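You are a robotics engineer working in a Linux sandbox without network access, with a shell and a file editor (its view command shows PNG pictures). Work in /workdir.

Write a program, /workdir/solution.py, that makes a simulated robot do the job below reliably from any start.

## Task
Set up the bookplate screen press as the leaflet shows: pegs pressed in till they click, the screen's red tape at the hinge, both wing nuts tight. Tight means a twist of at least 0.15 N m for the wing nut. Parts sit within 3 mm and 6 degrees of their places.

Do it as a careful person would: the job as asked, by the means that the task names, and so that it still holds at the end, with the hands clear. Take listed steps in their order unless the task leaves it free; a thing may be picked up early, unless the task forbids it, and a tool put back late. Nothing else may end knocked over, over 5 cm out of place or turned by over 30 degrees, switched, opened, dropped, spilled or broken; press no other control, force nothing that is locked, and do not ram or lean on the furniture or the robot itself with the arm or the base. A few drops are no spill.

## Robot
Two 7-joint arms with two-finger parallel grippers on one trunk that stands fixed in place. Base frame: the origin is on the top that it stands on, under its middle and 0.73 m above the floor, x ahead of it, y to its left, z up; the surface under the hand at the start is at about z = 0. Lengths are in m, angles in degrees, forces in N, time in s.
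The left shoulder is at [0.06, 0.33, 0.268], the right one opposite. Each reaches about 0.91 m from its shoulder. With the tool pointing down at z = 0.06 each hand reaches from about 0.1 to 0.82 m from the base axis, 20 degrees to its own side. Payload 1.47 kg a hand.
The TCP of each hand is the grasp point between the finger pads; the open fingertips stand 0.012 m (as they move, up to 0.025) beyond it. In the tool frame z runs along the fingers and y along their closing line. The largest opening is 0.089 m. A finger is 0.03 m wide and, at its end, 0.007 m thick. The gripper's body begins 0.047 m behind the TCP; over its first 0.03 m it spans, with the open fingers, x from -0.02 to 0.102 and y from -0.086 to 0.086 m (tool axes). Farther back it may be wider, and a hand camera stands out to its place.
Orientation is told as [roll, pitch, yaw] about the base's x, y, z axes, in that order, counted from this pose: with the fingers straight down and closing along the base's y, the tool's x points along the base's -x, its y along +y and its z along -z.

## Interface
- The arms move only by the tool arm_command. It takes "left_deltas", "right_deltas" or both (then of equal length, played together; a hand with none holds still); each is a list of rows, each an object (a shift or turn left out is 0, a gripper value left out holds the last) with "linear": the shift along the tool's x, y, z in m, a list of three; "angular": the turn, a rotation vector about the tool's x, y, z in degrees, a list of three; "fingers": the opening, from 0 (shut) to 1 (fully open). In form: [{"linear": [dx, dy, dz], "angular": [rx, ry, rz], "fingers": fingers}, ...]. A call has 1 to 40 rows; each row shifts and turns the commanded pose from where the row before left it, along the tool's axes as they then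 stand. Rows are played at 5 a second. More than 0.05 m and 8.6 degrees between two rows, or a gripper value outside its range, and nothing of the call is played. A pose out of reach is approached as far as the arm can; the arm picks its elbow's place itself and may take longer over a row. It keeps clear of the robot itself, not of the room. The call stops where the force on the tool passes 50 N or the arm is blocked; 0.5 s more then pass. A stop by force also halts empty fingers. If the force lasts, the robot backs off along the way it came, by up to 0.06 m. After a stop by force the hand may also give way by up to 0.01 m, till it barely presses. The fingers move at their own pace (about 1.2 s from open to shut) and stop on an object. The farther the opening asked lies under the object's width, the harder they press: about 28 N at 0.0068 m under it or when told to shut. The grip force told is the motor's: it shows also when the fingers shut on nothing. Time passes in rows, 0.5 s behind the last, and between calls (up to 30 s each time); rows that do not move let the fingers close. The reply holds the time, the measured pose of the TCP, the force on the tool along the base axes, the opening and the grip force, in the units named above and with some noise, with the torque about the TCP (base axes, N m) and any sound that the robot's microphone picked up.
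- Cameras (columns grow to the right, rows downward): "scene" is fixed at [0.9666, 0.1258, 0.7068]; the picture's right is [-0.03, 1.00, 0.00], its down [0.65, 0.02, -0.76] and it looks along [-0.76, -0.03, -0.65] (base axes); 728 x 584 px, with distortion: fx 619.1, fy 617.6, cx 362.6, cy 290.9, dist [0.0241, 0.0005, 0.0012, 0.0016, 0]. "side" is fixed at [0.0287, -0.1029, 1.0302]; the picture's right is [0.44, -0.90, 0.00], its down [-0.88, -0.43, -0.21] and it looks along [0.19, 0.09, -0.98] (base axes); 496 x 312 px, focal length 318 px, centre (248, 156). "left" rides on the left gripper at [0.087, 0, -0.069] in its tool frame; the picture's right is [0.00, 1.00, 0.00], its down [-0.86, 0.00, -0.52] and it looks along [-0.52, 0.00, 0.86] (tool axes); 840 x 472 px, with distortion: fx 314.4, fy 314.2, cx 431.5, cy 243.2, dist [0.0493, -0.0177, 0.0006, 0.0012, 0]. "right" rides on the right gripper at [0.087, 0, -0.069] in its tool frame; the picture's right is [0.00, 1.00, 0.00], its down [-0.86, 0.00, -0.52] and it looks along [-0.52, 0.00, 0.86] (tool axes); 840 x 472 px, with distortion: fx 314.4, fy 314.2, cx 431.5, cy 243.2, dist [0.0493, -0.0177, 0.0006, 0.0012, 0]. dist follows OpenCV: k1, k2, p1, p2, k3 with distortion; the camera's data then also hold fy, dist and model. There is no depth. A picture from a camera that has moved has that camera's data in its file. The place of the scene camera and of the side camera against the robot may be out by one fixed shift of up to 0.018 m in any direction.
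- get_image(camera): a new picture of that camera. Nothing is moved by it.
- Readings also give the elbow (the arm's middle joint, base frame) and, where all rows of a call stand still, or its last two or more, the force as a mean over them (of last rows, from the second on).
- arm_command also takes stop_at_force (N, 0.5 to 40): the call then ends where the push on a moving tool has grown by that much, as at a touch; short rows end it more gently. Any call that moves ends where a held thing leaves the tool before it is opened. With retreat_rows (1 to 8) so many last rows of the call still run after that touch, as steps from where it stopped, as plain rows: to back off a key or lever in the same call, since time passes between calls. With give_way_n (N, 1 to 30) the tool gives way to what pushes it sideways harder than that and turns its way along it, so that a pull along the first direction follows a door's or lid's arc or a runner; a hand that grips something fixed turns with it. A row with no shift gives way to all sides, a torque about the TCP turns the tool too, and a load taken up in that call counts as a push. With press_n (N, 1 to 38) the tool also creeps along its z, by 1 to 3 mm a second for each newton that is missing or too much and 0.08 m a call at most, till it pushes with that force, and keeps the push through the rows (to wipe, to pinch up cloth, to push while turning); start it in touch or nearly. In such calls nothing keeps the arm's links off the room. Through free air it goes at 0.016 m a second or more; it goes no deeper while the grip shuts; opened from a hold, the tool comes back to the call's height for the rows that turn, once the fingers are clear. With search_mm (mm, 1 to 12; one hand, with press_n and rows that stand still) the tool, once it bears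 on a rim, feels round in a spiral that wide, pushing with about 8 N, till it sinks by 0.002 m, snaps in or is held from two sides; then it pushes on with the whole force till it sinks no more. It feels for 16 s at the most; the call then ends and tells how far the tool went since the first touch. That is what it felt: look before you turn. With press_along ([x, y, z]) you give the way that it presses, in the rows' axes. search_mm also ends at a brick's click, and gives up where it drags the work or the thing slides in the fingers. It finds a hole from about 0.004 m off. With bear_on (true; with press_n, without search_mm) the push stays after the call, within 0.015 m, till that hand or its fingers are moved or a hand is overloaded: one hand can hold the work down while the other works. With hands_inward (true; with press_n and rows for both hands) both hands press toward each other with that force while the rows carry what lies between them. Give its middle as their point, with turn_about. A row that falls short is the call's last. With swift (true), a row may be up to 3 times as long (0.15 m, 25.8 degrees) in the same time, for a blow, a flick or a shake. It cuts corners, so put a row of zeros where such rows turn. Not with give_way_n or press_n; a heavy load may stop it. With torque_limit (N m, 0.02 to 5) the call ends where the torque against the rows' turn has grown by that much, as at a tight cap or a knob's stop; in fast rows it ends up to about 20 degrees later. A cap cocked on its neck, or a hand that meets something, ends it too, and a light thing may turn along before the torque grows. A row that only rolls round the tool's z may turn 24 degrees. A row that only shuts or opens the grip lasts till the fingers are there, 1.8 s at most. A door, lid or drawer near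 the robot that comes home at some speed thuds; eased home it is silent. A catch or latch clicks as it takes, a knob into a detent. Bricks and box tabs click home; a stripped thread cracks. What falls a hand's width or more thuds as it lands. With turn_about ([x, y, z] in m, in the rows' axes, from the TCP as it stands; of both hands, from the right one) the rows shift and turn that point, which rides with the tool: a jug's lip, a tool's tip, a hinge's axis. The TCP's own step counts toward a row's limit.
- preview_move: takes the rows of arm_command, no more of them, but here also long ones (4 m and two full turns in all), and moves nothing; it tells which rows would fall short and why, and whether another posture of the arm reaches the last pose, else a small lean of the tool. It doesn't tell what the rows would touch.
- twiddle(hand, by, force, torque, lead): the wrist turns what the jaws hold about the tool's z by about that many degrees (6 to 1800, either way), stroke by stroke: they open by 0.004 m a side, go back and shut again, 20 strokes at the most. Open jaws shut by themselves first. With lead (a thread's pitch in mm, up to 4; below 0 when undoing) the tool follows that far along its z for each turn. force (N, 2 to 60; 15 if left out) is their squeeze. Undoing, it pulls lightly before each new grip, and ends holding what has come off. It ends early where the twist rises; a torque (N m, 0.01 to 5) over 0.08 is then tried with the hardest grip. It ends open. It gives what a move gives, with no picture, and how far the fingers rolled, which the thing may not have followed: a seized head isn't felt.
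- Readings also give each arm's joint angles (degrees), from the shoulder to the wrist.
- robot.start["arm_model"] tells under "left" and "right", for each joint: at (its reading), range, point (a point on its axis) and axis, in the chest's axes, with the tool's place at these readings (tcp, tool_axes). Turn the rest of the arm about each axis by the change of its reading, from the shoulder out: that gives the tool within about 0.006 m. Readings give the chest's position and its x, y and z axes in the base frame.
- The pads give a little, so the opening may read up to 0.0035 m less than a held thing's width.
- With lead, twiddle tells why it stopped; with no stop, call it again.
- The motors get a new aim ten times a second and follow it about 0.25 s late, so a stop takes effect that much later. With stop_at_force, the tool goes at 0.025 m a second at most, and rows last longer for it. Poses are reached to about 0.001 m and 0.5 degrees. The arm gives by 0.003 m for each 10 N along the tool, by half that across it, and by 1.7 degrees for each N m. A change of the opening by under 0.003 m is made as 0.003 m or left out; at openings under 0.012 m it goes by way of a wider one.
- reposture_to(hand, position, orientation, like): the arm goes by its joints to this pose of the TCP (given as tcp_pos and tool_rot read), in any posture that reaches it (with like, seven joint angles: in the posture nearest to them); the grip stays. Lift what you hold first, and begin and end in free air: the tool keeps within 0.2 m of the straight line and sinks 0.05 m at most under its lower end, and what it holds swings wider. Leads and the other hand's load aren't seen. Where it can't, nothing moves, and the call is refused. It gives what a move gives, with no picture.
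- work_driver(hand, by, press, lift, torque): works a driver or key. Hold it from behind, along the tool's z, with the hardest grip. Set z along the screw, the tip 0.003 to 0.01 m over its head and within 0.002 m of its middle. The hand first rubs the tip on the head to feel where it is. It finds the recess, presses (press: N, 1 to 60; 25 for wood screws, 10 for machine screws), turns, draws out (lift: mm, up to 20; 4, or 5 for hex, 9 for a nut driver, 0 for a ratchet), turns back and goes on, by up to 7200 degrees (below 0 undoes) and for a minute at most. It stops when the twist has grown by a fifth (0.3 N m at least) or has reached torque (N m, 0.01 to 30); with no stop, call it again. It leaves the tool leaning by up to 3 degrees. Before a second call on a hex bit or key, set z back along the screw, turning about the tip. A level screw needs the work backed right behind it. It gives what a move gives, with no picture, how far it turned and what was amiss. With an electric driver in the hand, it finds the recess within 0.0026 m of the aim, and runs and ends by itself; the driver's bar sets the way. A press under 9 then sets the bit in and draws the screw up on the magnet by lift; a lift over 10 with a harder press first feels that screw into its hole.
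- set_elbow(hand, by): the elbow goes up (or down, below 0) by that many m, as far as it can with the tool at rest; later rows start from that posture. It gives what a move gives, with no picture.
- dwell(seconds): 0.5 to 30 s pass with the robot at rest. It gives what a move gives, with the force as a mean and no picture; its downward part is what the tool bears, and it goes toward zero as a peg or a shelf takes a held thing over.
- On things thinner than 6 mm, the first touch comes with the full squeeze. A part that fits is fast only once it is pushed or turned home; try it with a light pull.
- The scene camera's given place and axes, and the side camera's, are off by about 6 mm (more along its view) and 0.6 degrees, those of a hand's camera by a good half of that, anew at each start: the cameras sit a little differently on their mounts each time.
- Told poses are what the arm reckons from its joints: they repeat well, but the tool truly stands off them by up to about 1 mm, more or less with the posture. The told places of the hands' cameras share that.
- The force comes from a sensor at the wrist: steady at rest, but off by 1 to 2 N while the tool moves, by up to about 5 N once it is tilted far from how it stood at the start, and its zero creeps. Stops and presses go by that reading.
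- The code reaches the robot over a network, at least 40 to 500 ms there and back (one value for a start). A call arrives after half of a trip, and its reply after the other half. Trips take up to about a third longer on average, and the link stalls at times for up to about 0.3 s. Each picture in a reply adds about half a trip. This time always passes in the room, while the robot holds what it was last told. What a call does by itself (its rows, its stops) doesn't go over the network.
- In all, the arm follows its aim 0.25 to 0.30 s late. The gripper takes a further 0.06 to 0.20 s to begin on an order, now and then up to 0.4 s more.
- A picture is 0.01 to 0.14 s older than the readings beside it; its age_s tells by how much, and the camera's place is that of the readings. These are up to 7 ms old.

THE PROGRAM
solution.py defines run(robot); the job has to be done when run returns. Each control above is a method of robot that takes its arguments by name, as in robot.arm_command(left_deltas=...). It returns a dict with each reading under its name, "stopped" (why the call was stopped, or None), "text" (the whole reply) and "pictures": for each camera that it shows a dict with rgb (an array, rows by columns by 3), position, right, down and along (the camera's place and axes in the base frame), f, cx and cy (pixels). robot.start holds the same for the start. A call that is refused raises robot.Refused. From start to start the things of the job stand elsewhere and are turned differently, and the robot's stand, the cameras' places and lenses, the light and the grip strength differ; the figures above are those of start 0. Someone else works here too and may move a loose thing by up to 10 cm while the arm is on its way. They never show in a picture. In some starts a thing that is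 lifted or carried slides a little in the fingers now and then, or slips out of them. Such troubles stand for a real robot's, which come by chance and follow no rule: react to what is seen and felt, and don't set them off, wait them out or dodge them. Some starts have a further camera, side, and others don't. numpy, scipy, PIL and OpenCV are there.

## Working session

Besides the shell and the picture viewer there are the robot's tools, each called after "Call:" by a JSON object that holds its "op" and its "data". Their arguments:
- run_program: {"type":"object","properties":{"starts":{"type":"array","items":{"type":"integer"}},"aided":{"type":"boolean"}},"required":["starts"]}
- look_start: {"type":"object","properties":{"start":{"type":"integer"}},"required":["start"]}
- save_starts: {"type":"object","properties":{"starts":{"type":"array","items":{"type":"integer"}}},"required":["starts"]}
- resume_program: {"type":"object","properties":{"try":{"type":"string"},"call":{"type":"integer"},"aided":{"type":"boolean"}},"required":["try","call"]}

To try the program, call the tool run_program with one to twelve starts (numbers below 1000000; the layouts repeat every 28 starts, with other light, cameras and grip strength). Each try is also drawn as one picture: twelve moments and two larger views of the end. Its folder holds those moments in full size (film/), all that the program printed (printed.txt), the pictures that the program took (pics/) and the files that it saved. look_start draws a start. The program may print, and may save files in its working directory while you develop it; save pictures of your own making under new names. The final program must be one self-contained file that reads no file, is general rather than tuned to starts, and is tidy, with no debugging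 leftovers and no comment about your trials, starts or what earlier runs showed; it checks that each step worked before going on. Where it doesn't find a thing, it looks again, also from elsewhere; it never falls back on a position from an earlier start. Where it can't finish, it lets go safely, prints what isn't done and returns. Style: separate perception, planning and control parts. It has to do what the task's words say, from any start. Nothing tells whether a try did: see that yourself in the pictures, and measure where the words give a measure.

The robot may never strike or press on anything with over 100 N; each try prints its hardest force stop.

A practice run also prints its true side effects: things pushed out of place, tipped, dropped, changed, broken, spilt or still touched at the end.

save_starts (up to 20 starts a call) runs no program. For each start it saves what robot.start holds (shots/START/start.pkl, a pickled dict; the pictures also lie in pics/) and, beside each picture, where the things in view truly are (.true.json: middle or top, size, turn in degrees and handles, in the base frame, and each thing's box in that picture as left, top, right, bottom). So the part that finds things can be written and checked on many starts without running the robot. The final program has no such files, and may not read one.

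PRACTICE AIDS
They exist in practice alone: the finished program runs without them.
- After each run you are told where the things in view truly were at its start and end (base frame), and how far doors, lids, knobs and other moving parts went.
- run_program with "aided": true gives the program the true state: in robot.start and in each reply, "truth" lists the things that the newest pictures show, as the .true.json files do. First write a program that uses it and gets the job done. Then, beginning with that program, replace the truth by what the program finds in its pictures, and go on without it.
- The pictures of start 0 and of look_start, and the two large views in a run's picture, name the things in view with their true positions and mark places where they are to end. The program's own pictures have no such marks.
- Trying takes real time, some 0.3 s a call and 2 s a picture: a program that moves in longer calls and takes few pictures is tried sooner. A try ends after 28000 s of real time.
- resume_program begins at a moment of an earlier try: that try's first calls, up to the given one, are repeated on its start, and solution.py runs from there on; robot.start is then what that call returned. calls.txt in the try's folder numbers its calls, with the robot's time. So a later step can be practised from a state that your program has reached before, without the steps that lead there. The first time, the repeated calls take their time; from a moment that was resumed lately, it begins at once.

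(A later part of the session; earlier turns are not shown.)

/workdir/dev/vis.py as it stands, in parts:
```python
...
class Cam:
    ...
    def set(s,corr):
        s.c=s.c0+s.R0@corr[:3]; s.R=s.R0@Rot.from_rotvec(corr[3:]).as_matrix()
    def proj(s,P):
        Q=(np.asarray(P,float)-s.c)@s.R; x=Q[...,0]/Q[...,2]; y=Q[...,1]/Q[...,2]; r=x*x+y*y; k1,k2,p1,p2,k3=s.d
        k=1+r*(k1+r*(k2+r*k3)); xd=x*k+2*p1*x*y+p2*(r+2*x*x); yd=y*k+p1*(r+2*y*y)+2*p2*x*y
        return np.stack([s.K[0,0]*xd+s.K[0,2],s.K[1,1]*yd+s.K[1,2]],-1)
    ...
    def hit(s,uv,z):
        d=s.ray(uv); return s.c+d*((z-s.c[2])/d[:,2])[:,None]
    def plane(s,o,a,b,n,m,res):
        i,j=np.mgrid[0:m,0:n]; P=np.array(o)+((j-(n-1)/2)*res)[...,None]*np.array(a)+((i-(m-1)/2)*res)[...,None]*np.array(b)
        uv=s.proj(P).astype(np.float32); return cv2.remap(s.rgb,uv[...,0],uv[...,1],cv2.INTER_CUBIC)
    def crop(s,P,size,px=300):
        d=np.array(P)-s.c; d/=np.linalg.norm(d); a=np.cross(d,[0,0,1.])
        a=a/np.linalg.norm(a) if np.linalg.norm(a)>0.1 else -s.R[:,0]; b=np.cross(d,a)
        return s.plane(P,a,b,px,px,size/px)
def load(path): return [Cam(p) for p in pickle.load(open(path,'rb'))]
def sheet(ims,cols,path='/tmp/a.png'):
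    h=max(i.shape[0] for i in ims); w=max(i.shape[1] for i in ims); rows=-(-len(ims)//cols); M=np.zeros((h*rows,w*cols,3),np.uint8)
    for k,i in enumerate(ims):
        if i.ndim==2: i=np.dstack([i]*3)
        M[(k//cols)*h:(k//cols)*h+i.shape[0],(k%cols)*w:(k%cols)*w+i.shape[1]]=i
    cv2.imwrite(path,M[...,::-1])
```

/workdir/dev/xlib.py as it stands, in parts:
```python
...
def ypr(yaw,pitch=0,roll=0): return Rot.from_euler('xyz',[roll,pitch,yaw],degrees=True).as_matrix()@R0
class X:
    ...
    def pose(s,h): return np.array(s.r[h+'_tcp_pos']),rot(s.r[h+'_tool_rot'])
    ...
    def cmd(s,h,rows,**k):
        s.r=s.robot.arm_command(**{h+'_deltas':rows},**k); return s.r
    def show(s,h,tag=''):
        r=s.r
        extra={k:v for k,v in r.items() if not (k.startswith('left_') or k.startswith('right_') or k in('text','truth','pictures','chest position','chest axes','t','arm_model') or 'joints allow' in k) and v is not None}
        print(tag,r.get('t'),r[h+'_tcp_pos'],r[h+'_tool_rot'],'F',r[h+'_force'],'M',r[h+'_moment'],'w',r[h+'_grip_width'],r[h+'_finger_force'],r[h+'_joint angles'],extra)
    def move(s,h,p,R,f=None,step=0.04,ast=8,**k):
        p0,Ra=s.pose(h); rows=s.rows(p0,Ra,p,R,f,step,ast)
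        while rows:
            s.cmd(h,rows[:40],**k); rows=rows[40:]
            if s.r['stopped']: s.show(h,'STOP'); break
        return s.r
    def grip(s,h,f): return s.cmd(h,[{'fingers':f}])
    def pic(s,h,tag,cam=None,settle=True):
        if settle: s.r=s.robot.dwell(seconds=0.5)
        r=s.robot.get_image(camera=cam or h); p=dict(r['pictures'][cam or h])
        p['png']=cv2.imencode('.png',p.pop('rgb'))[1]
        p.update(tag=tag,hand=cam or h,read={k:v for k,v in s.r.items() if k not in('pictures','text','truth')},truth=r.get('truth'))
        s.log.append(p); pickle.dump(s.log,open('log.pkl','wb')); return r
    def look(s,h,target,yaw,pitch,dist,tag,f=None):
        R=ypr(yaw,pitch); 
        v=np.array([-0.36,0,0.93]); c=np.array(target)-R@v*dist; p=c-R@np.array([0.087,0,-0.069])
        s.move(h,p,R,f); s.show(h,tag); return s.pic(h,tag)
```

View /tmp/a.png

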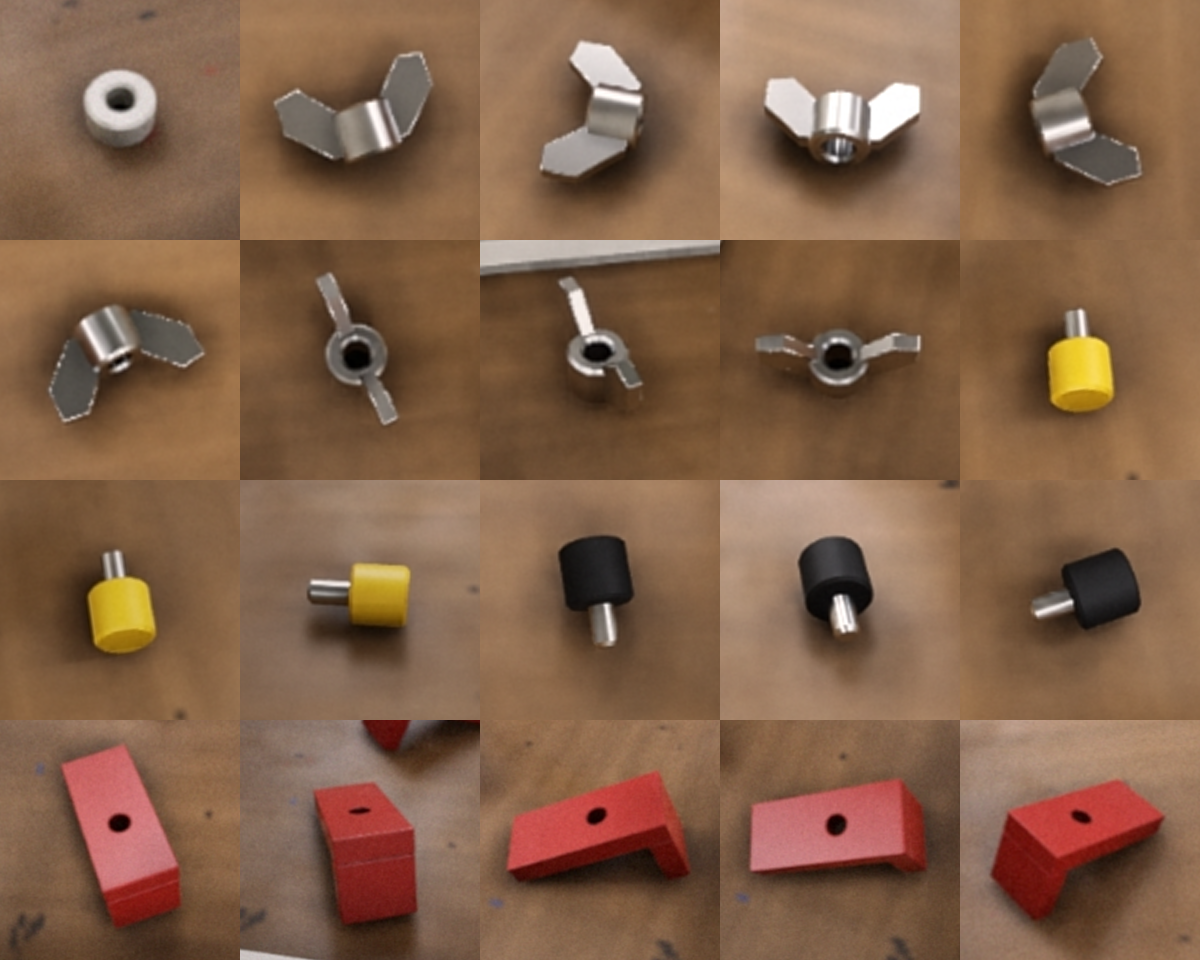

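```bash
cd /workdir; cat > /tmp/c.py <<'E'
import sys; sys.path.insert(0,'dev')
from vis import *
from scipy.optimize import least_squares
C=load('runs/005_start0/log.pkl')
c=C[7]
im=c.plane([0.356,0.12,0.016],[0,-1,0],[-1,0,0],520,520,0.0005)
# rough ring positions
g=im.astype(float); dark=(g.mean(2)<70).astype(np.uint8)
n,l,st,ce=cv2.connectedComponentsWithStats(dark)
for i in range(1,n):
    if 30<st[i,4]<600: print(st[i],0.356-(ce[i,1]-259.5)*.0005,0.12-(ce[i,0]-259.5)*.0005)
sheet([im,C[13].plane([0.356,0.12,0.016],[0,-1,0],[-1,0,0],520,520,0.0005)],2)
E
python3 /tmp/c.py
```

```text
[107  11  26   7  72] 0.47833333333333333 0.19014583333333335
[166  10  38   9 171] 0.4781535087719298 0.15737573099415203
[137  12  13   6  43] 0.47826162790697674 0.17850581395348836
[151  12  14   5  35] 0.4785642857142857 0.17100714285714286
[440  17  11   8  76] 0.4755263157894737 0.02714473684210525
[459  16  10   8  54] 0.4756296296296296 0.01833333333333334
[472  19  13   5  33] 0.4751742424242424 0.010583333333333333
[183 217   8   8  50] 0.37555 0.15655
[284 216   9   9  60] 0.3757583333333333 0.10581666666666666
[124 291   9   8  57] 0.3384342105263158 0.18560087719298246
[360 409  29  12  56] 0.2795625 0.06316964285714285
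[371 421   9  10  76] 0.2728486842105263 0.06228289473684211
[ 95 422  10  10  75] 0.27257 0.20012333333333332
[368 429  25  15  54] 0.2664537037037037 0.05862037037037038
[144 496  45  24 558] 0.2302132616487455 0.16861917562724013
```

View /tmp/a.png

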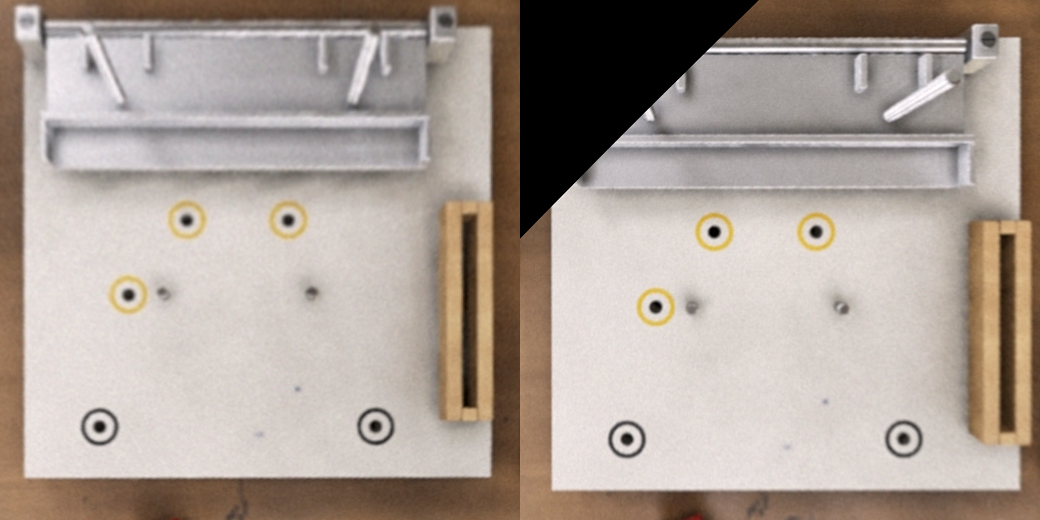

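```bash
cd /workdir; cat > dev/cal0.py <<'E'
import sys; sys.path.insert(0,'dev')
from vis import *
from scipy.optimize import least_squares
from scipy.ndimage import map_coordinates
C=load('runs/005_start0/log.pkl')
H=np.array([[0.372,0.155,.016],[0.372,0.105,.016],[0.335,0.184,.016],[0.27,0.198,.016],[0.27,0.062,.016]])
def ring(c,P):
    res=0.00025;N=160
    im=c.plane(P,[1,0,0],[0,1,0],N,N,res)[...,2].astype(np.float32)
    j,i=np.meshgrid(np.arange(-44,45),np.arange(-44,45)); r=np.hypot(i,j)*res
    T=1-np.exp(-((r-0.0082)/0.0011)**2); T[r<0.003]=0
    m=cv2.matchTemplate(im,T.astype(np.float32),cv2.TM_CCOEFF_NORMED); _,v,_,l=cv2.minMaxLoc(m)
    if v<0.6: return None
    ce=np.array(l,float)+44
    a=np.linspace(0,2*np.pi,48,endpoint=False); rr=np.arange(0.0055,0.0112,0.0001)/res
    for it in range(3):
        X=ce[0]+np.outer(np.cos(a),rr);Y=ce[1]+np.outer(np.sin(a),rr)
        p=map_coordinates(im,[Y,X],order=1); w=np.percentile(p,80,axis=1)[:,None]-p; w=np.clip(w-0.25*w.max(1,keepdims=True),0,None)
        r=(w*rr).sum(1)/(w.sum(1)+1e-9); A=np.c_[np.cos(a),np.sin(a),np.ones(48)]; s=np.linalg.lstsq(A,r,rcond=None)[0]; ce+=s[:2]
    if np.std(A@s-r)*res>0.0003: return None
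    return P+np.r_[(ce-(N-1)/2)*res,0], s[2]*res
corr={'left':np.zeros(6),'right':np.zeros(6)}
for it in range(2):
    obs=[]
    for k,c in enumerate(C):
        if c.p['tag'] not in('cal',): continue
        c.set(corr[c.p['hand']])
        for j,P in enumerate(H):
            o=ring(c,P)
            if o: obs.append((k,j,c.proj(o[0]),o[1]))
    def f(x):
        r=[]
        for k,j,uv,_ in obs:
            c=C[k]; c.set(x[:6] if c.p['hand']=='left' else x[6:12]); r.append(c.proj(np.r_[x[12+2*j:14+2*j],x[22]])-uv)
        return np.concatenate(r)
    s=least_squares(f,np.r_[np.zeros(12),H[:,:2].ravel(),0.016],x_scale=0.001); x=s.x
    corr={'left':x[:6],'right':x[6:12]}; H=np.c_[x[12:22].reshape(5,2),np.full(5,x[22])]
np.set_printoptions(precision=2,suppress=True,linewidth=150)
print(x[:3]*1e3,np.degrees(x[3:6]),x[6:9]*1e3,np.degrees(x[9:12])); print(H*1e3); print('rms',np.std(s.fun),'R',np.mean([o[3] for o in obs if o[1]<3]),np.mean([o[3] for o in obs if o[1]>2]))
for k in sorted({o[0] for o in obs}):
    c=C[k]; c.set(corr[c.p['hand']]); e=np.array([c.hit(o[2],x[22])[0]-H[o[1]] for o in obs if o[0]==k])*1e3
    print(k,c.p['hand'],c.p['read'][c.p['hand']+'_tool_rot'],len(e),e.mean(0)[:2],e.std(0)[:2])
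pickle.dump(corr,open('dev/corr0.pkl','wb'))
E
python3 dev/cal0.py
```

```text
[ 0.36 -2.9  -0.1 ] [-0.04 -0.12 -0.09] [-0.71  0.23 -0.6 ] [ 0.39  0.15 -0.29]
[[371.62 155.13  20.02]
 [371.7  105.33  20.02]
 [334.87 183.74  20.02]
 [270.1  197.78  20.02]
 [270.37  62.34  20.02]]
rms 0.21440452025855725 R 0.008138803630627212 0.008155190306528778
0 left [-0.2, -0.1, 9.8] 5 [0.04 0.19] [0.03 0.06]
5 left [-0.1, 25.2, 10.1] 5 [-0.09 -0.21] [0.03 0.02]
6 left [0.1, -20.1, 10.0] 5 [ 0.06 -0.07] [0.03 0.04]
7 left [-0.1, 9.7, 10.1] 5 [0.23 0.04] [0.07 0.08]
8 left [0.3, -0.2, 69.8] 5 [-0.01 -0.1 ] [0.08 0.07]
9 left [0.0, -19.9, 89.9] 4 [0.04 0.08] [0.05 0.07]
10 left [0.1, 9.7, 130.3] 5 [ 0.11 -0.11] [0.03 0.05]
11 left [-0.1, 10.3, 179.8] 5 [-0.04  0.16] [0.02 0.03]
12 left [0.1, -9.9, -180.0] 5 [ 0.05 -0.  ] [0.08 0.05]
13 left [0.1, 10.0, -134.8] 5 [ 0.12 -0.22] [0.02 0.02]
14 left [0.1, -19.9, -90.0] 5 [-0.02 -0.14] [0.07 0.14]
15 left [-0.3, 9.9, -90.1] 5 [-0.04  0.15] [0.02 0.02]
33 right [0.0, 0.1, -10.0] 5 [-0.12  0.11] [0.09 0.04]
34 right [0.0, 24.8, -9.8] 5 [ 0.23 -0.13] [0.06 0.05]
35 right [0.0, -20.1, -10.3] 5 [-0.26  0.03] [0.17 0.05]
36 right [0.0, 0.0, -89.9] 5 [-0.14  0.2 ] [0.02 0.08]
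37 right [-0.2, 10.0, -180.0] 5 [ 0.03 -0.01] [0.08 0.05]
38 right [0.0, 0.1, 90.0] 5 [-0.13  0.29] [0.05 0.03]
```

```bash
cd /workdir; cat >> dev/vis.py <<'E'
def load0():
    C=load('/workdir/runs/005_start0/log.pkl'); corr=pickle.load(open('/workdir/dev/corr0.pkl','rb'))
    for c in C: c.set(corr[c.p['hand']])
    return C
E
cat > /tmp/c.py <<'E'
import sys; sys.path.insert(0,'dev')
from vis import *
C=load0()
ims=[C[k].crop([0.43,0.19,0.045],0.095,380) for k in (16,18,19,20,21,17)]
sheet(ims,3)
E
python3 /tmp/c.py
```

```text
(no output)
```

View /tmp/a.png

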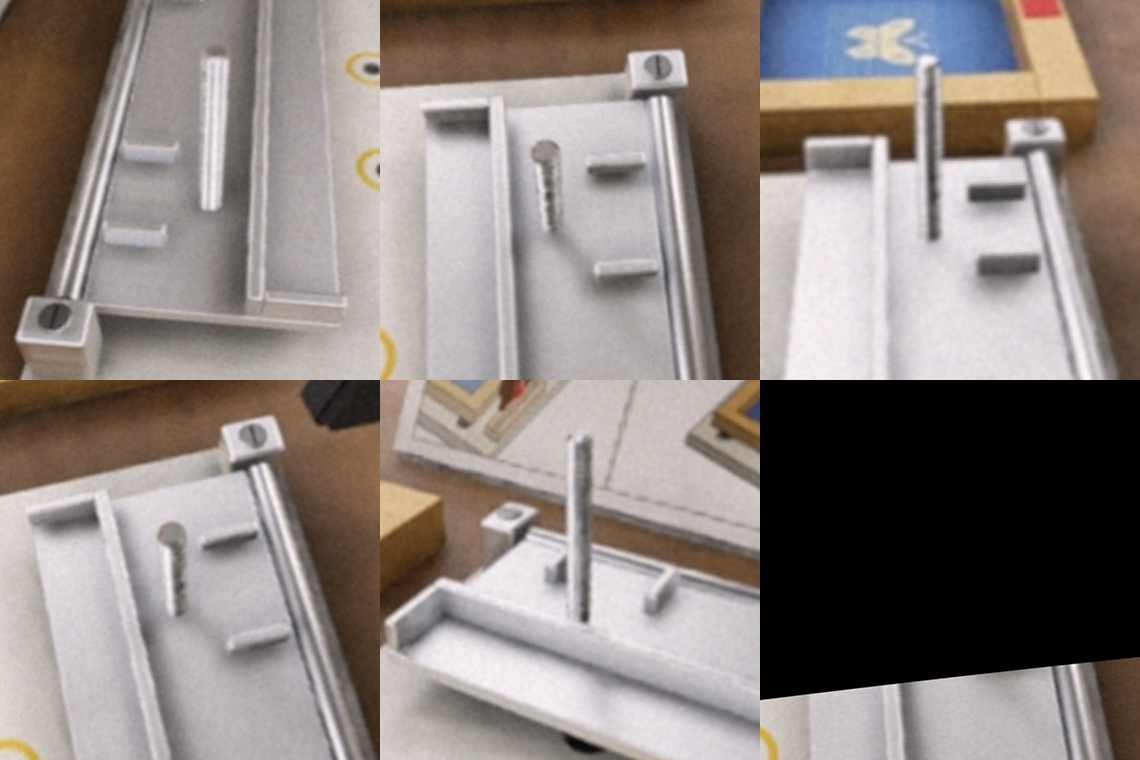

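```bash
cd /workdir; cat >> dev/vis.py <<'E'
def croppt(c,P,size,px,uv):
    d=np.array(P)-c.c; d/=np.linalg.norm(d); a=np.cross(d,[0,0,1.])
    a=a/np.linalg.norm(a) if np.linalg.norm(a)>0.1 else -c.R[:,0]; b=np.cross(d,a)
    u,v=uv[0]%px,uv[1]%px
    return np.array(P)+(u-(px-1)/2)*size/px*a+(v-(px-1)/2)*size/px*b
def tri(rays):
    A=np.zeros((3,3));b=np.zeros(3);Ms=[]
    for o,q in rays:
        d=(q-o)/np.linalg.norm(q-o);M=np.eye(3)-np.outer(d,d);A+=M;b+=M@o;Ms.append((M,o))
    X=np.linalg.solve(A,b); return X,max(np.linalg.norm(M@(X-o)) for M,o in Ms)
def draw(c,P,size,px,segs,col=(0,255,0)):
    im=c.crop(P,size,px).copy()
    d=np.array(P)-c.c; L=np.linalg.norm(d); d/=L; a=np.cross(d,[0,0,1.])
    a=a/np.linalg.norm(a) if np.linalg.norm(a)>0.1 else -c.R[:,0]; b=np.cross(d,a)
    for sg in segs:
        Q=np.array(sg)-c.c; uv=np.c_[Q@a,Q@b]*(L/(Q@d))[:,None]*px/size+(px-1)/2
        if len(uv)==1: cv2.circle(im,tuple(np.int32(uv[0]*16).tolist()),12,col,-1,cv2.LINE_AA,4)
        else: cv2.polylines(im,[np.int32(uv*16)],False,col,1,cv2.LINE_AA,4)
    return im
def boxsegs(lo,hi):
    import itertools
    V=np.array(list(itertools.product(*zip(lo,hi))))
    return [V[[i,j]] for i in range(8) for j in range(i) if bin(i^j).count('1')==1]
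E
cat > /tmp/c.py <<'E'
import sys; sys.path.insert(0,'dev')
from vis import *
np.set_printoptions(precision=1,suppress=True)
C=load0()
def T(n,**k):
    X,e=tri([(C[int(a[1:])].c,croppt(C[int(a[1:])],[0.43,0.19,0.045],0.095,380,uv)) for a,uv in k.items()]); print(n,(X-[0.457,0.13,0])*1e3,round(e*1e3,2))
T('studtop',c16=(216,51),c18=(545,150),c20=(171,534),c19=(928,58),c21=(580,436))
T('studbot',c16=(210,206),c18=(549,228),c19=(931,236),c20=(176,610))
T('screw',c16=(55,316),c18=(658,66),c20=(253,437),c19=(1035,127),c21=(510,514))
T('endstop front top',c16=(346,301),c18=(423,105),c20=(28,513),c19=(805,141))
T('wall end top',c16=(255,300),c18=(496,100),c20=(99,494),c19=(879,141),c21=(443,582))
T('rib in front',c16=(177,144),c18=(595,266),c20=(227,642),c19=(978,257))
T('rib in back',c16=(124,143),c18=(657,262),c20=(288,629),c19=(1039,255))
T('rib out front',c16=(164,227),c18=(588,160),c20=(203,540),c19=(969,185))
T('rib out back',c16=(104,226),c18=(645,157),c20=(257,531),c19=(1025,185))
ims=[C[k].crop([0.32,0.02,0.03],0.14,380) for k in (0,11,35,13,14,36)]
sheet(ims,3)
E
python3 /tmp/c.py
```

```text
studtop [-32.1  54.8  84. ] 0.64
studbot [-32.2  54.5  33.4] 1.07
screw [-0.4 95.4 39.8] 0.48
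endstop front top [-64.3  86.8  42.9] 0.81
wall end top [-44.5  87.4  42. ] 0.94
rib in front [-21.8  40.6  40.1] 0.87
rib in back [-6.6 40.7 39.6] 0.65
rib out front [-21.4  68.9  40.2] 0.55
rib out back [-6.5 69.  39.1] 0.71
```

View /tmp/a.png

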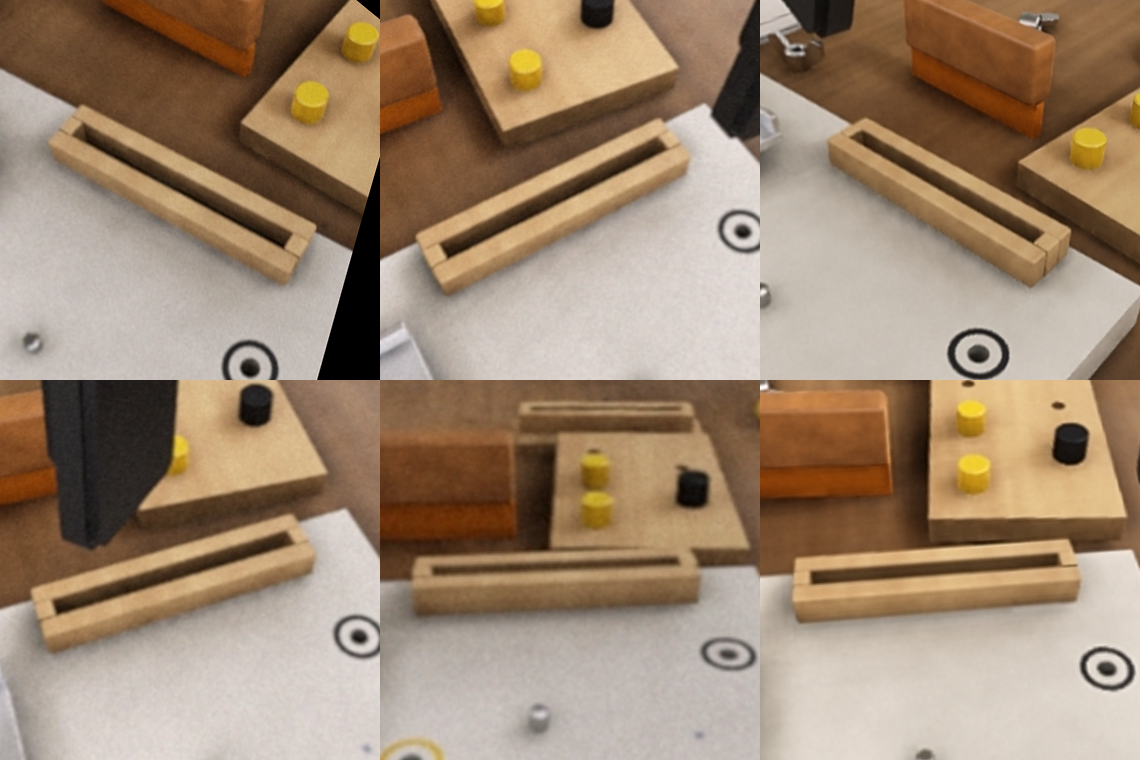

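```bash
cd /workdir; cat > /tmp/c.py <<'E'
import sys; sys.path.insert(0,'dev')
from vis import *
np.set_printoptions(precision=1,suppress=True,linewidth=150)
C=load0()
def T(n,**k):
    X,e=tri([(C[int(a[1:])].c,croppt(C[int(a[1:])],[0.32,0.02,0.03],0.14,380,uv)) for a,uv in k.items()]); print(n,(X-[0.457,0.13,0])*1e3,round(e*1e3,2))
T('slot far out',c0=(82,104),c11=(418,234),c35=(865,118),c13=(33,591))
T('slot near out',c0=(316,228),c11=(662,118),c35=(1069,233),c13=(293,514))
T('pin',c0=(32,340),c14=(538,714),c36=(925,755))
T('rack corner',c0=(241,123),c11=(503,131),c35=(1020,163))
def focus(ks,o,n,m,res):
    return np.median([C[k].plane(o,[0,-1,0],[-1,0,0],n,m,res) for k in ks],0)
ks=[0,5,6,7,8,10,11,12,13,15,33,34,35,36,37,38]
def edges(p,res,o,thr):
    g=np.gradient(cv2.GaussianBlur(p.reshape(1,-1).astype(np.float32),(0,0),1.0)[0]); out=[]
    for i in range(2,len(p)-2):
        if abs(g[i])>thr and abs(g[i])>=abs(g[i-1]) and abs(g[i])>abs(g[i+1]): out.append((round(o-(i-(len(p)-1)/2)*res*1e3,1),round(float(g[i]),1)))
    return out
for z in (0.030,0.032,0.034):
    im=focus(ks,[0.32,0.025,z],200,600,0.0002).mean(2); print(z,'y',edges(im[200:400].mean(0),0.0002,-105,2)); print(' x',edges(im[:,95:105].mean(1),0.0002,-137,2))
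ims=[]
for z in (0.026,0.034,0.042):
    im=focus([5,7,8,12,13,15,16,17,18,19,20,33,34,37] if z>0.03 else ks,[0.40,0.13,z],900,200 if z<0.03 else 300,0.00025) if z>0.03 else focus(ks,[0.335,0.13,z],900,100,0.00025)
    g=im.mean(2)
    if z>0.03: print(z,'x',edges(g[:,380:520].mean(1),0.00025,-57,1)); print('  y',edges(g[130:160].mean(0),0.00025,0,1.5))
    ims.append(im.astype(np.uint8))
cv2.imwrite('/tmp/a.png',np.vstack(ims)[...,::-1])
im=focus(ks,[0.356,0.12,0.02],1000,1000,0.00025).mean(2)
print('board y',edges(im[850:900].mean(0),0.00025,-10,5)); print('board x',edges(im[:,920:940].mean(1),0.00025,-101,4))
E
python3 /tmp/c.py
```

```text
slot far out [ -81.  -119.3   32.3] 0.69
slot near out [-183.7 -119.    32.2] 0.78
pin [-122.   -36.4   25.2] 0.56
rack corner [-132.9 -159.6   12. ] 0.41
0.03 y [(-99.7, 4.9), (-106.9, -19.9), (-114.5, 12.2), (-121.5, -16.3)]
 x [(-80.1, 6.5)]
0.032 y [(-98.5, 5.4), (-105.9, -18.4), (-113.1, 11.8), (-120.3, -15.5)]
 x [(-80.3, 4.8), (-183.5, 3.7)]
0.034 y [(-97.5, 5.1), (-104.7, -19.4), (-111.9, 12.4), (-119.1, -15.4)]
 x [(-80.1, 3.5), (-86.3, -5.9), (-177.1, 5.3), (-177.9, 4.8), (-178.9, 2.0), (-182.9, 3.3)]
0.034 x [(-33.9, -1.5), (-37.1, -2.1), (-38.6, -3.3), (-40.6, 7.8), (-42.9, 5.6), (-44.1, -1.4), (-46.6, -12.5), (-48.4, 2.6), (-50.6, 3.0), (-63.9, 2.9), (-65.4, -8.1), (-67.6, -2.1), (-69.4, 2.5)]
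  y [(104.4, 1.5), (101.1, 1.7), (97.9, 19.7), (92.4, 4.6), (89.6, -13.9), (85.9, -5.0), (83.4, 5.8), (82.1, 5.8), (79.9, 3.1), (35.6, 2.2), (-82.4, -3.1), (-85.6, 9.4), (-88.9, 2.7), (-90.1, -10.4), (-92.6, 2.1), (-97.6, 1.5)]
0.042 x [(-33.9, -1.3), (-37.9, -2.2), (-39.9, -2.7), (-42.4, 9.5), (-43.6, -1.3), (-45.4, 8.7), (-46.6, -6.8), (-48.4, -4.3), (-50.1, -5.0), (-51.4, 2.0), (-52.1, 2.0), (-54.4, 1.9), (-63.9, -2.5), (-65.1, 2.4), (-69.1, -2.9), (-70.4, 1.1)]
  y [(98.6, 1.8), (93.9, 23.4), (88.9, 6.1), (85.9, -12.1), (82.6, -3.6), (78.6, 5.7), (76.9, 3.4), (-78.4, -2.5), (-82.1, 6.8), (-84.6, 2.2), (-86.4, -7.2), (-88.9, 1.8), (-92.6, 1.6), (-108.4, -3.2), (-110.4, -22.0)]
board y [(104.6, 18.5), (76.4, -6.1), (59.4, 6.1), (-59.4, -6.1), (-75.9, 5.9), (-124.4, -20.9)]
board x [(10.1, 4.1), (-0.9, 22.0), (-80.4, 7.0), (-84.9, -9.1), (-181.9, 9.8), (-183.1, 6.5), (-211.4, -21.6)]
```

View /tmp/a.png

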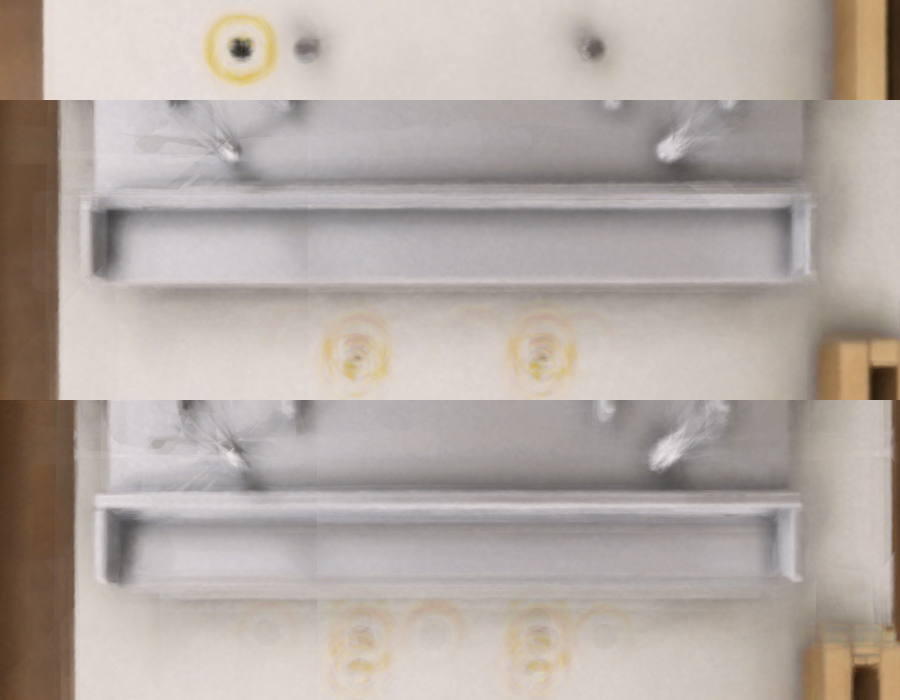

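```bash
cd /workdir
cat > /tmp/t.py <<'E'
def run(robot):
    x=X(robot); L='left'; Rr='right'
    def rp(h,p,rpy,like=None):
        try:
            k={'like':like} if like else {}
            x.r=robot.reposture_to(hand=h,position=p,orientation=rpy,**k); x.show(h,'rp')
        except robot.Refused as e: print('refused',p,rpy,e)
    # the left gripper seen by the right camera
    x.move(Rr,[0.25,-0.35,0.2],ypr(0)); x.move(L,[0.3,0.15,0.22],ypr(90))
    x.move(Rr,[0.3,-0.2,0.2],ypr(90,-59)); x.show(Rr)
    x.move(L,[0.3,0.0,0.10],ypr(90)); x.show(L)
    for f in (1,0.5,0.16):
        x.grip(L,f); x.pic(Rr,'grip')
    x.move(L,[0.3,0.0,0.10],ypr(180)); x.pic(Rr,'grip')
    x.grip(L,1); x.pic(Rr,'grip')
    x.move(L,[0.3,0.15,0.2],ypr(180))
    x.move(Rr,[0.3,-0.3,0.25],ypr(90,0));
    # pole and leaflet
    x.move(L,[0.25,0.15,0.2],ypr(180))
    x.look(L,[0,0,0.1],210,-35,0.36,'pole'); x.look(L,[0.0,0,0.08],230,-20,0.36,'pole')
    for tgt in ([0.1,0.0,0.2],[0.05,0.03,0.2],[0.0,0.0,0.3],[0.06,0.068,0.03],[0.06,0.04,0.03]):
        p0,Ra=x.pose(L); q=np.array([0.25,0.1,tgt[2]]); 
        rows=x.rows(p0,Ra,q,ypr(180),step=9,ast=999)+x.rows(q,ypr(180),tgt,ypr(180),step=9,ast=999)
        print(tgt,robot.preview_move(left_deltas=rows)['text'])
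    x.move(L,[0.35,0.45,0.25],ypr(180))
    x.look(L,[0.62,0.34,0.1],290,-10,0.36,'leaf'); x.look(L,[0.62,0.34,0.1],320,-20,0.40,'leaf')
    x.move(L,[0.35,0.55,0.2],ypr(270))
    rp(L,[0.35,0.58,0.12],[0,0,210],[-40,-10,0,140,0,50,0])
    rp(L,[0.35,0.58,0.12],[0,0,210],[-70,-10,30,140,0,50,0])
    rp(L,[0.35,0.58,0.12],[0,0,210],[-40,-10,0,140,0,50,0])
    # fingertip reach
    for f in (1,0.75,0.5,0.27,0.16,0.0):
        x.move(L,[0.35,0.58,0.035],ypr(210),f); x.grip(L,f); x.r=robot.dwell(seconds=0.5); x.show(L,'pre')
        x.move(L,[0.35,0.58,0.0],ypr(210),step=0.002,stop_at_force=3); x.r=robot.dwell(seconds=0.5); x.show(L,'touch')
        if f==0: print(x.r['text'])
    x.cmd(L,[{'linear':[0,0,-0.02]}]); x.show(L,'up20')
    x.move(L,[0.35,0.58,0.035],ypr(210))
    x.move(L,[0.35,0.58,0.019],ypr(210),step=0.002); x.show(L,'pushed')
    x.cmd(L,[{'linear':[0,0,0]}]*3); x.show(L,'zero')
    x.cmd(L,[{'linear':[0,0,-0.02]}]); x.show(L,'up20')
    x.move(L,[0.35,0.58,0.03],ypr(210))
    x.cmd(L,[{'linear':[0,0,0]}]*10,press_n=15); x.show(L,'press'); 
    x.cmd(L,[{'linear':[0,0,0]}]*3); x.show(L,'zero')
    x.cmd(L,[{'linear':[0,0,-0.02]}]); x.show(L,'up20')
    x.move(L,[0.35,0.58,0.15],ypr(210),1)
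    x.cmd(L,[{'angular':[0,0,24]}]*7); x.show(L,'spin');  x.cmd(L,[{'angular':[0,0,-24]}]*14); x.show(L,'spin'); x.cmd(L,[{'angular':[0,0,24]}]*7); x.show(L,'spin')
    rp(L,[0.3,0.33,0.15],[0,0,180],[0,-30,0,160,0,40,0])
    rp(L,[0.2,0.33,0.15],[0,25,180],[0,-30,0,160,0,40,0])
    rp(L,[0.17,0.33,0.10],[0,-30,180],[0,-30,0,170,0,70,0])
    rp(L,[0.17,0.33,0.10],[0,0,180])
    x.pic(L,'x',cam='right')
E
cat dev/xlib.py /tmp/t.py > solution.py
```

```text
(no output)
```

Call:
{"op": "run_program", "data": {"starts": [0]}}

```text
start 0: the program ran to its end; ended at 115 s after 93 calls; force stops 0; side effects: none; picture: runs/006_start0/film.png
truly, at the start (base frame, m): teal platen middle [0.218, 0.487, 0.006], turned -98.0 degrees; bookplate screen middle [0.411, 0.36, 0.01], turned -90.0 degrees; red clamp jaw middle [0.102, 0.18, 0.005], turned -146.0 degrees; white spacer middle [0.499, -0.184, 0.005], turned -28.0 degrees; red clamp jaw middle [0.19, 0.162, 0.005], turned -69.0 degrees; white spacer middle [0.194, 0.081, 0.005], turned 175.0 degrees; small squeegee middle [0.384, -0.07, 0.026], turned -94.0 degrees; yellow register peg middle [0.302, -0.049, 0.016], turned -95.0 degrees; yellow register peg middle [0.298, -0.093, 0.016], turned -95.0 degrees; yellow register peg middle [0.172, -0.217, 0.007], turned -94.0 degrees; black rest peg middle [0.254, -0.067, 0.016], turned -95.0 degrees; black rest peg middle [0.136, -0.044, 0.008], turned 10.0 degrees; wing nut middle [0.483, -0.033, 0.01], turned -74.0 degrees; wing nut middle [0.405, -0.156, 0.007], turned -163.0 degrees; hinge bar middle [0.427, 0.13, 0.034], turned to -0.0 degrees (shut 0.0, open 70.0); leaflet middle [0.625, 0.13, 0.133], turned -92.0 degrees
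truly, at the end (base frame, m): teal platen middle [0.218, 0.487, 0.006], turned -98.0 degrees; bookplate screen middle [0.411, 0.36, 0.01], turned -90.0 degrees; red clamp jaw middle [0.102, 0.18, 0.005], turned -146.0 degrees; white spacer middle [0.499, -0.184, 0.005], turned -28.0 degrees; red clamp jaw middle [0.19, 0.162, 0.005], turned -69.0 degrees; white spacer middle [0.194, 0.081, 0.005], turned 175.0 degrees; small squeegee middle [0.384, -0.07, 0.026], turned -94.0 degrees; yellow register peg middle [0.302, -0.049, 0.016], turned -95.0 degrees; yellow register peg middle [0.298, -0.093, 0.016], turned -95.0 degrees; yellow register peg middle [0.172, -0.217, 0.007], turned -94.0 degrees; black rest peg middle [0.254, -0.067, 0.016], turned -95.0 degrees; black rest peg middle [0.136, -0.044, 0.008], turned 10.0 degrees; wing nut middle [0.483, -0.033, 0.01], turned -74.0 degrees; wing nut middle [0.405, -0.156, 0.007], turned -163.0 degrees; jaw rest middle [0.257, 0.35, 0.013], turned -90.0 degrees; screen press board middle [0.356, 0.12, 0.02], turned -90.0 degrees
truly, parts that move: hinge bar turns from 0 (shut) to 70 (open) degrees: -0 at the start, -0 to -0 on the way, -0 at the end
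147.1, 3.0, 24.7, -12.7]
left_elbow: [0.1359, 0.3861, 0.5499]
right_tcp_pos: [0.3004, -0.2999, 0.25]
right_tool_rot: [0.0, 0.1, 89.9]
right_force: [0.1, -0.4, 0.3]
right_mean force: [0.16, -0.3, 0.23]
right_moment: [0.05, 0.02, 0.0]
right_grip_width: 0.0889
right_finger_force: 0.0
right_joint angles: [128.1, -114.0, -30.2, 140.5, -52.7, 144.8, -175.4]
right_elbow: [0.2571, -0.5389, 0.1899]
chest position: [-0.0002, 0.0, 0.2681]
chest axes: [[1.0, 0.0, 0.0], [0.0, 1.0, 0.0], [0.0, 0.0, 1.0]]
up20 92.1 [0.3491, 0.5796, 0.0444] [0.0, 0.0, -149.6] F [0.0, -0.3, 0.3] M [0.03, -0.01, 0.0] w 0.0 22.0 [-31.4, 4.5, -9.3, 147.3, 1.5, 28.3, -11.5] {}
pushed 95.3 [0.3508, 0.5809, 0.0243] [0.0, 0.0, -150.1] F [-4.9, -4.4, 15.5] M [-0.06, 0.1, 0.0] w 0.0 22.2 [-31.5, 8.5, -8.8, 146.9, 3.2, 24.7, -13.2] {}
zero 96.5 [0.3508, 0.5809, 0.0243] [0.0, 0.0, -150.1] F [-5.2, -4.5, 16.2] M [-0.07, 0.1, -0.01] w 0.0 22.3 [-31.5, 8.5, -8.8, 146.9, 3.2, 24.7, -13.3] {}
up20 97.2 [0.3501, 0.5805, 0.0387] [0.0, -0.1, -150.1] F [0.0, -0.2, 0.0] M [0.04, -0.01, 0.0] w 0.0 22.8 [-31.2, 5.8, -9.3, 147.0, 2.0, 27.4, -12.4] {}
press 100.7 [0.3505, 0.5801, 0.0244] [0.0, 0.0, -150.1] F [-4.6, -4.3, 13.4] M [0.02, 0.06, -0.01] w 0.0 21.6 [-31.3, 8.4, -9.0, 147.1, 3.2, 24.7, -13.2] {}
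zero 101.8 [0.3505, 0.5801, 0.0244] [0.0, 0.0, -150.1] F [-4.5, -4.4, 13.4] M [0.02, 0.06, 0.0] w 0.0 22.5 [-31.3, 8.4, -9.0, 147.1, 3.2, 24.7, -13.2] {}
up20 102.6 [0.3496, 0.5794, 0.038] [0.0, -0.1, -150.1] F [0.1, 0.0, 0.2] M [0.0, 0.01, 0.0] w 0.0 22.3 [-31.0, 5.8, -9.5, 147.2, 2.0, 27.2, -12.3] {}
spin 105.8 [0.3506, 0.5808, 0.1502] [-0.2, -0.2, 41.9] F [-0.1, -0.5, 0.0] M [0.08, -0.03, -0.01] w 0.0889 0.0 [-12.8, -11.7, -27.7, 141.7, -6.9, 48.7, -173.6] {}
spin 109.2 [0.3505, 0.5806, 0.1505] [0.1, -0.1, 18.0] F [0.2, -0.4, 0.2] M [0.05, 0.02, -0.01] w 0.0889 0.1 [-43.0, -10.4, 2.2, 141.8, 0.4, 48.4, 156.9] {}
spin 111.1 [0.3495, 0.5803, 0.1501] [0.3, 0.1, -150.2] F [0.2, -0.4, 0.2] M [0.06, 0.04, 0.0] w 0.0889 0.1 [-31.0, -10.6, -9.8, 141.9, -2.0, 48.5, -9.5] {}
rp 112.6 [0.2997, 0.33, 0.1496] [-0.2, 0.2, 179.8] F [0.1, -0.1, 0.2] M [0.01, 0.0, 0.0] w 0.0889 0.1 [0.1, -44.5, 0.1, 166.9, -0.2, 57.4, 0.0] {}
refused [0.2, 0.33, 0.15] [0, 25, 180] it found no way there; nothing moved
rp 113.9 [0.1698, 0.3298, 0.0998] [-0.3, -30.0, -179.9] F [0.0, -0.3, 0.4] M [0.04, -0.01, -0.05] w 0.0889 0.1 [0.2, -36.4, 0.1, 170.7, 0.0, 75.7, 0.3] {}
refused [0.17, 0.33, 0.1] [0, 0, 180] it found no way there; nothing moved
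```

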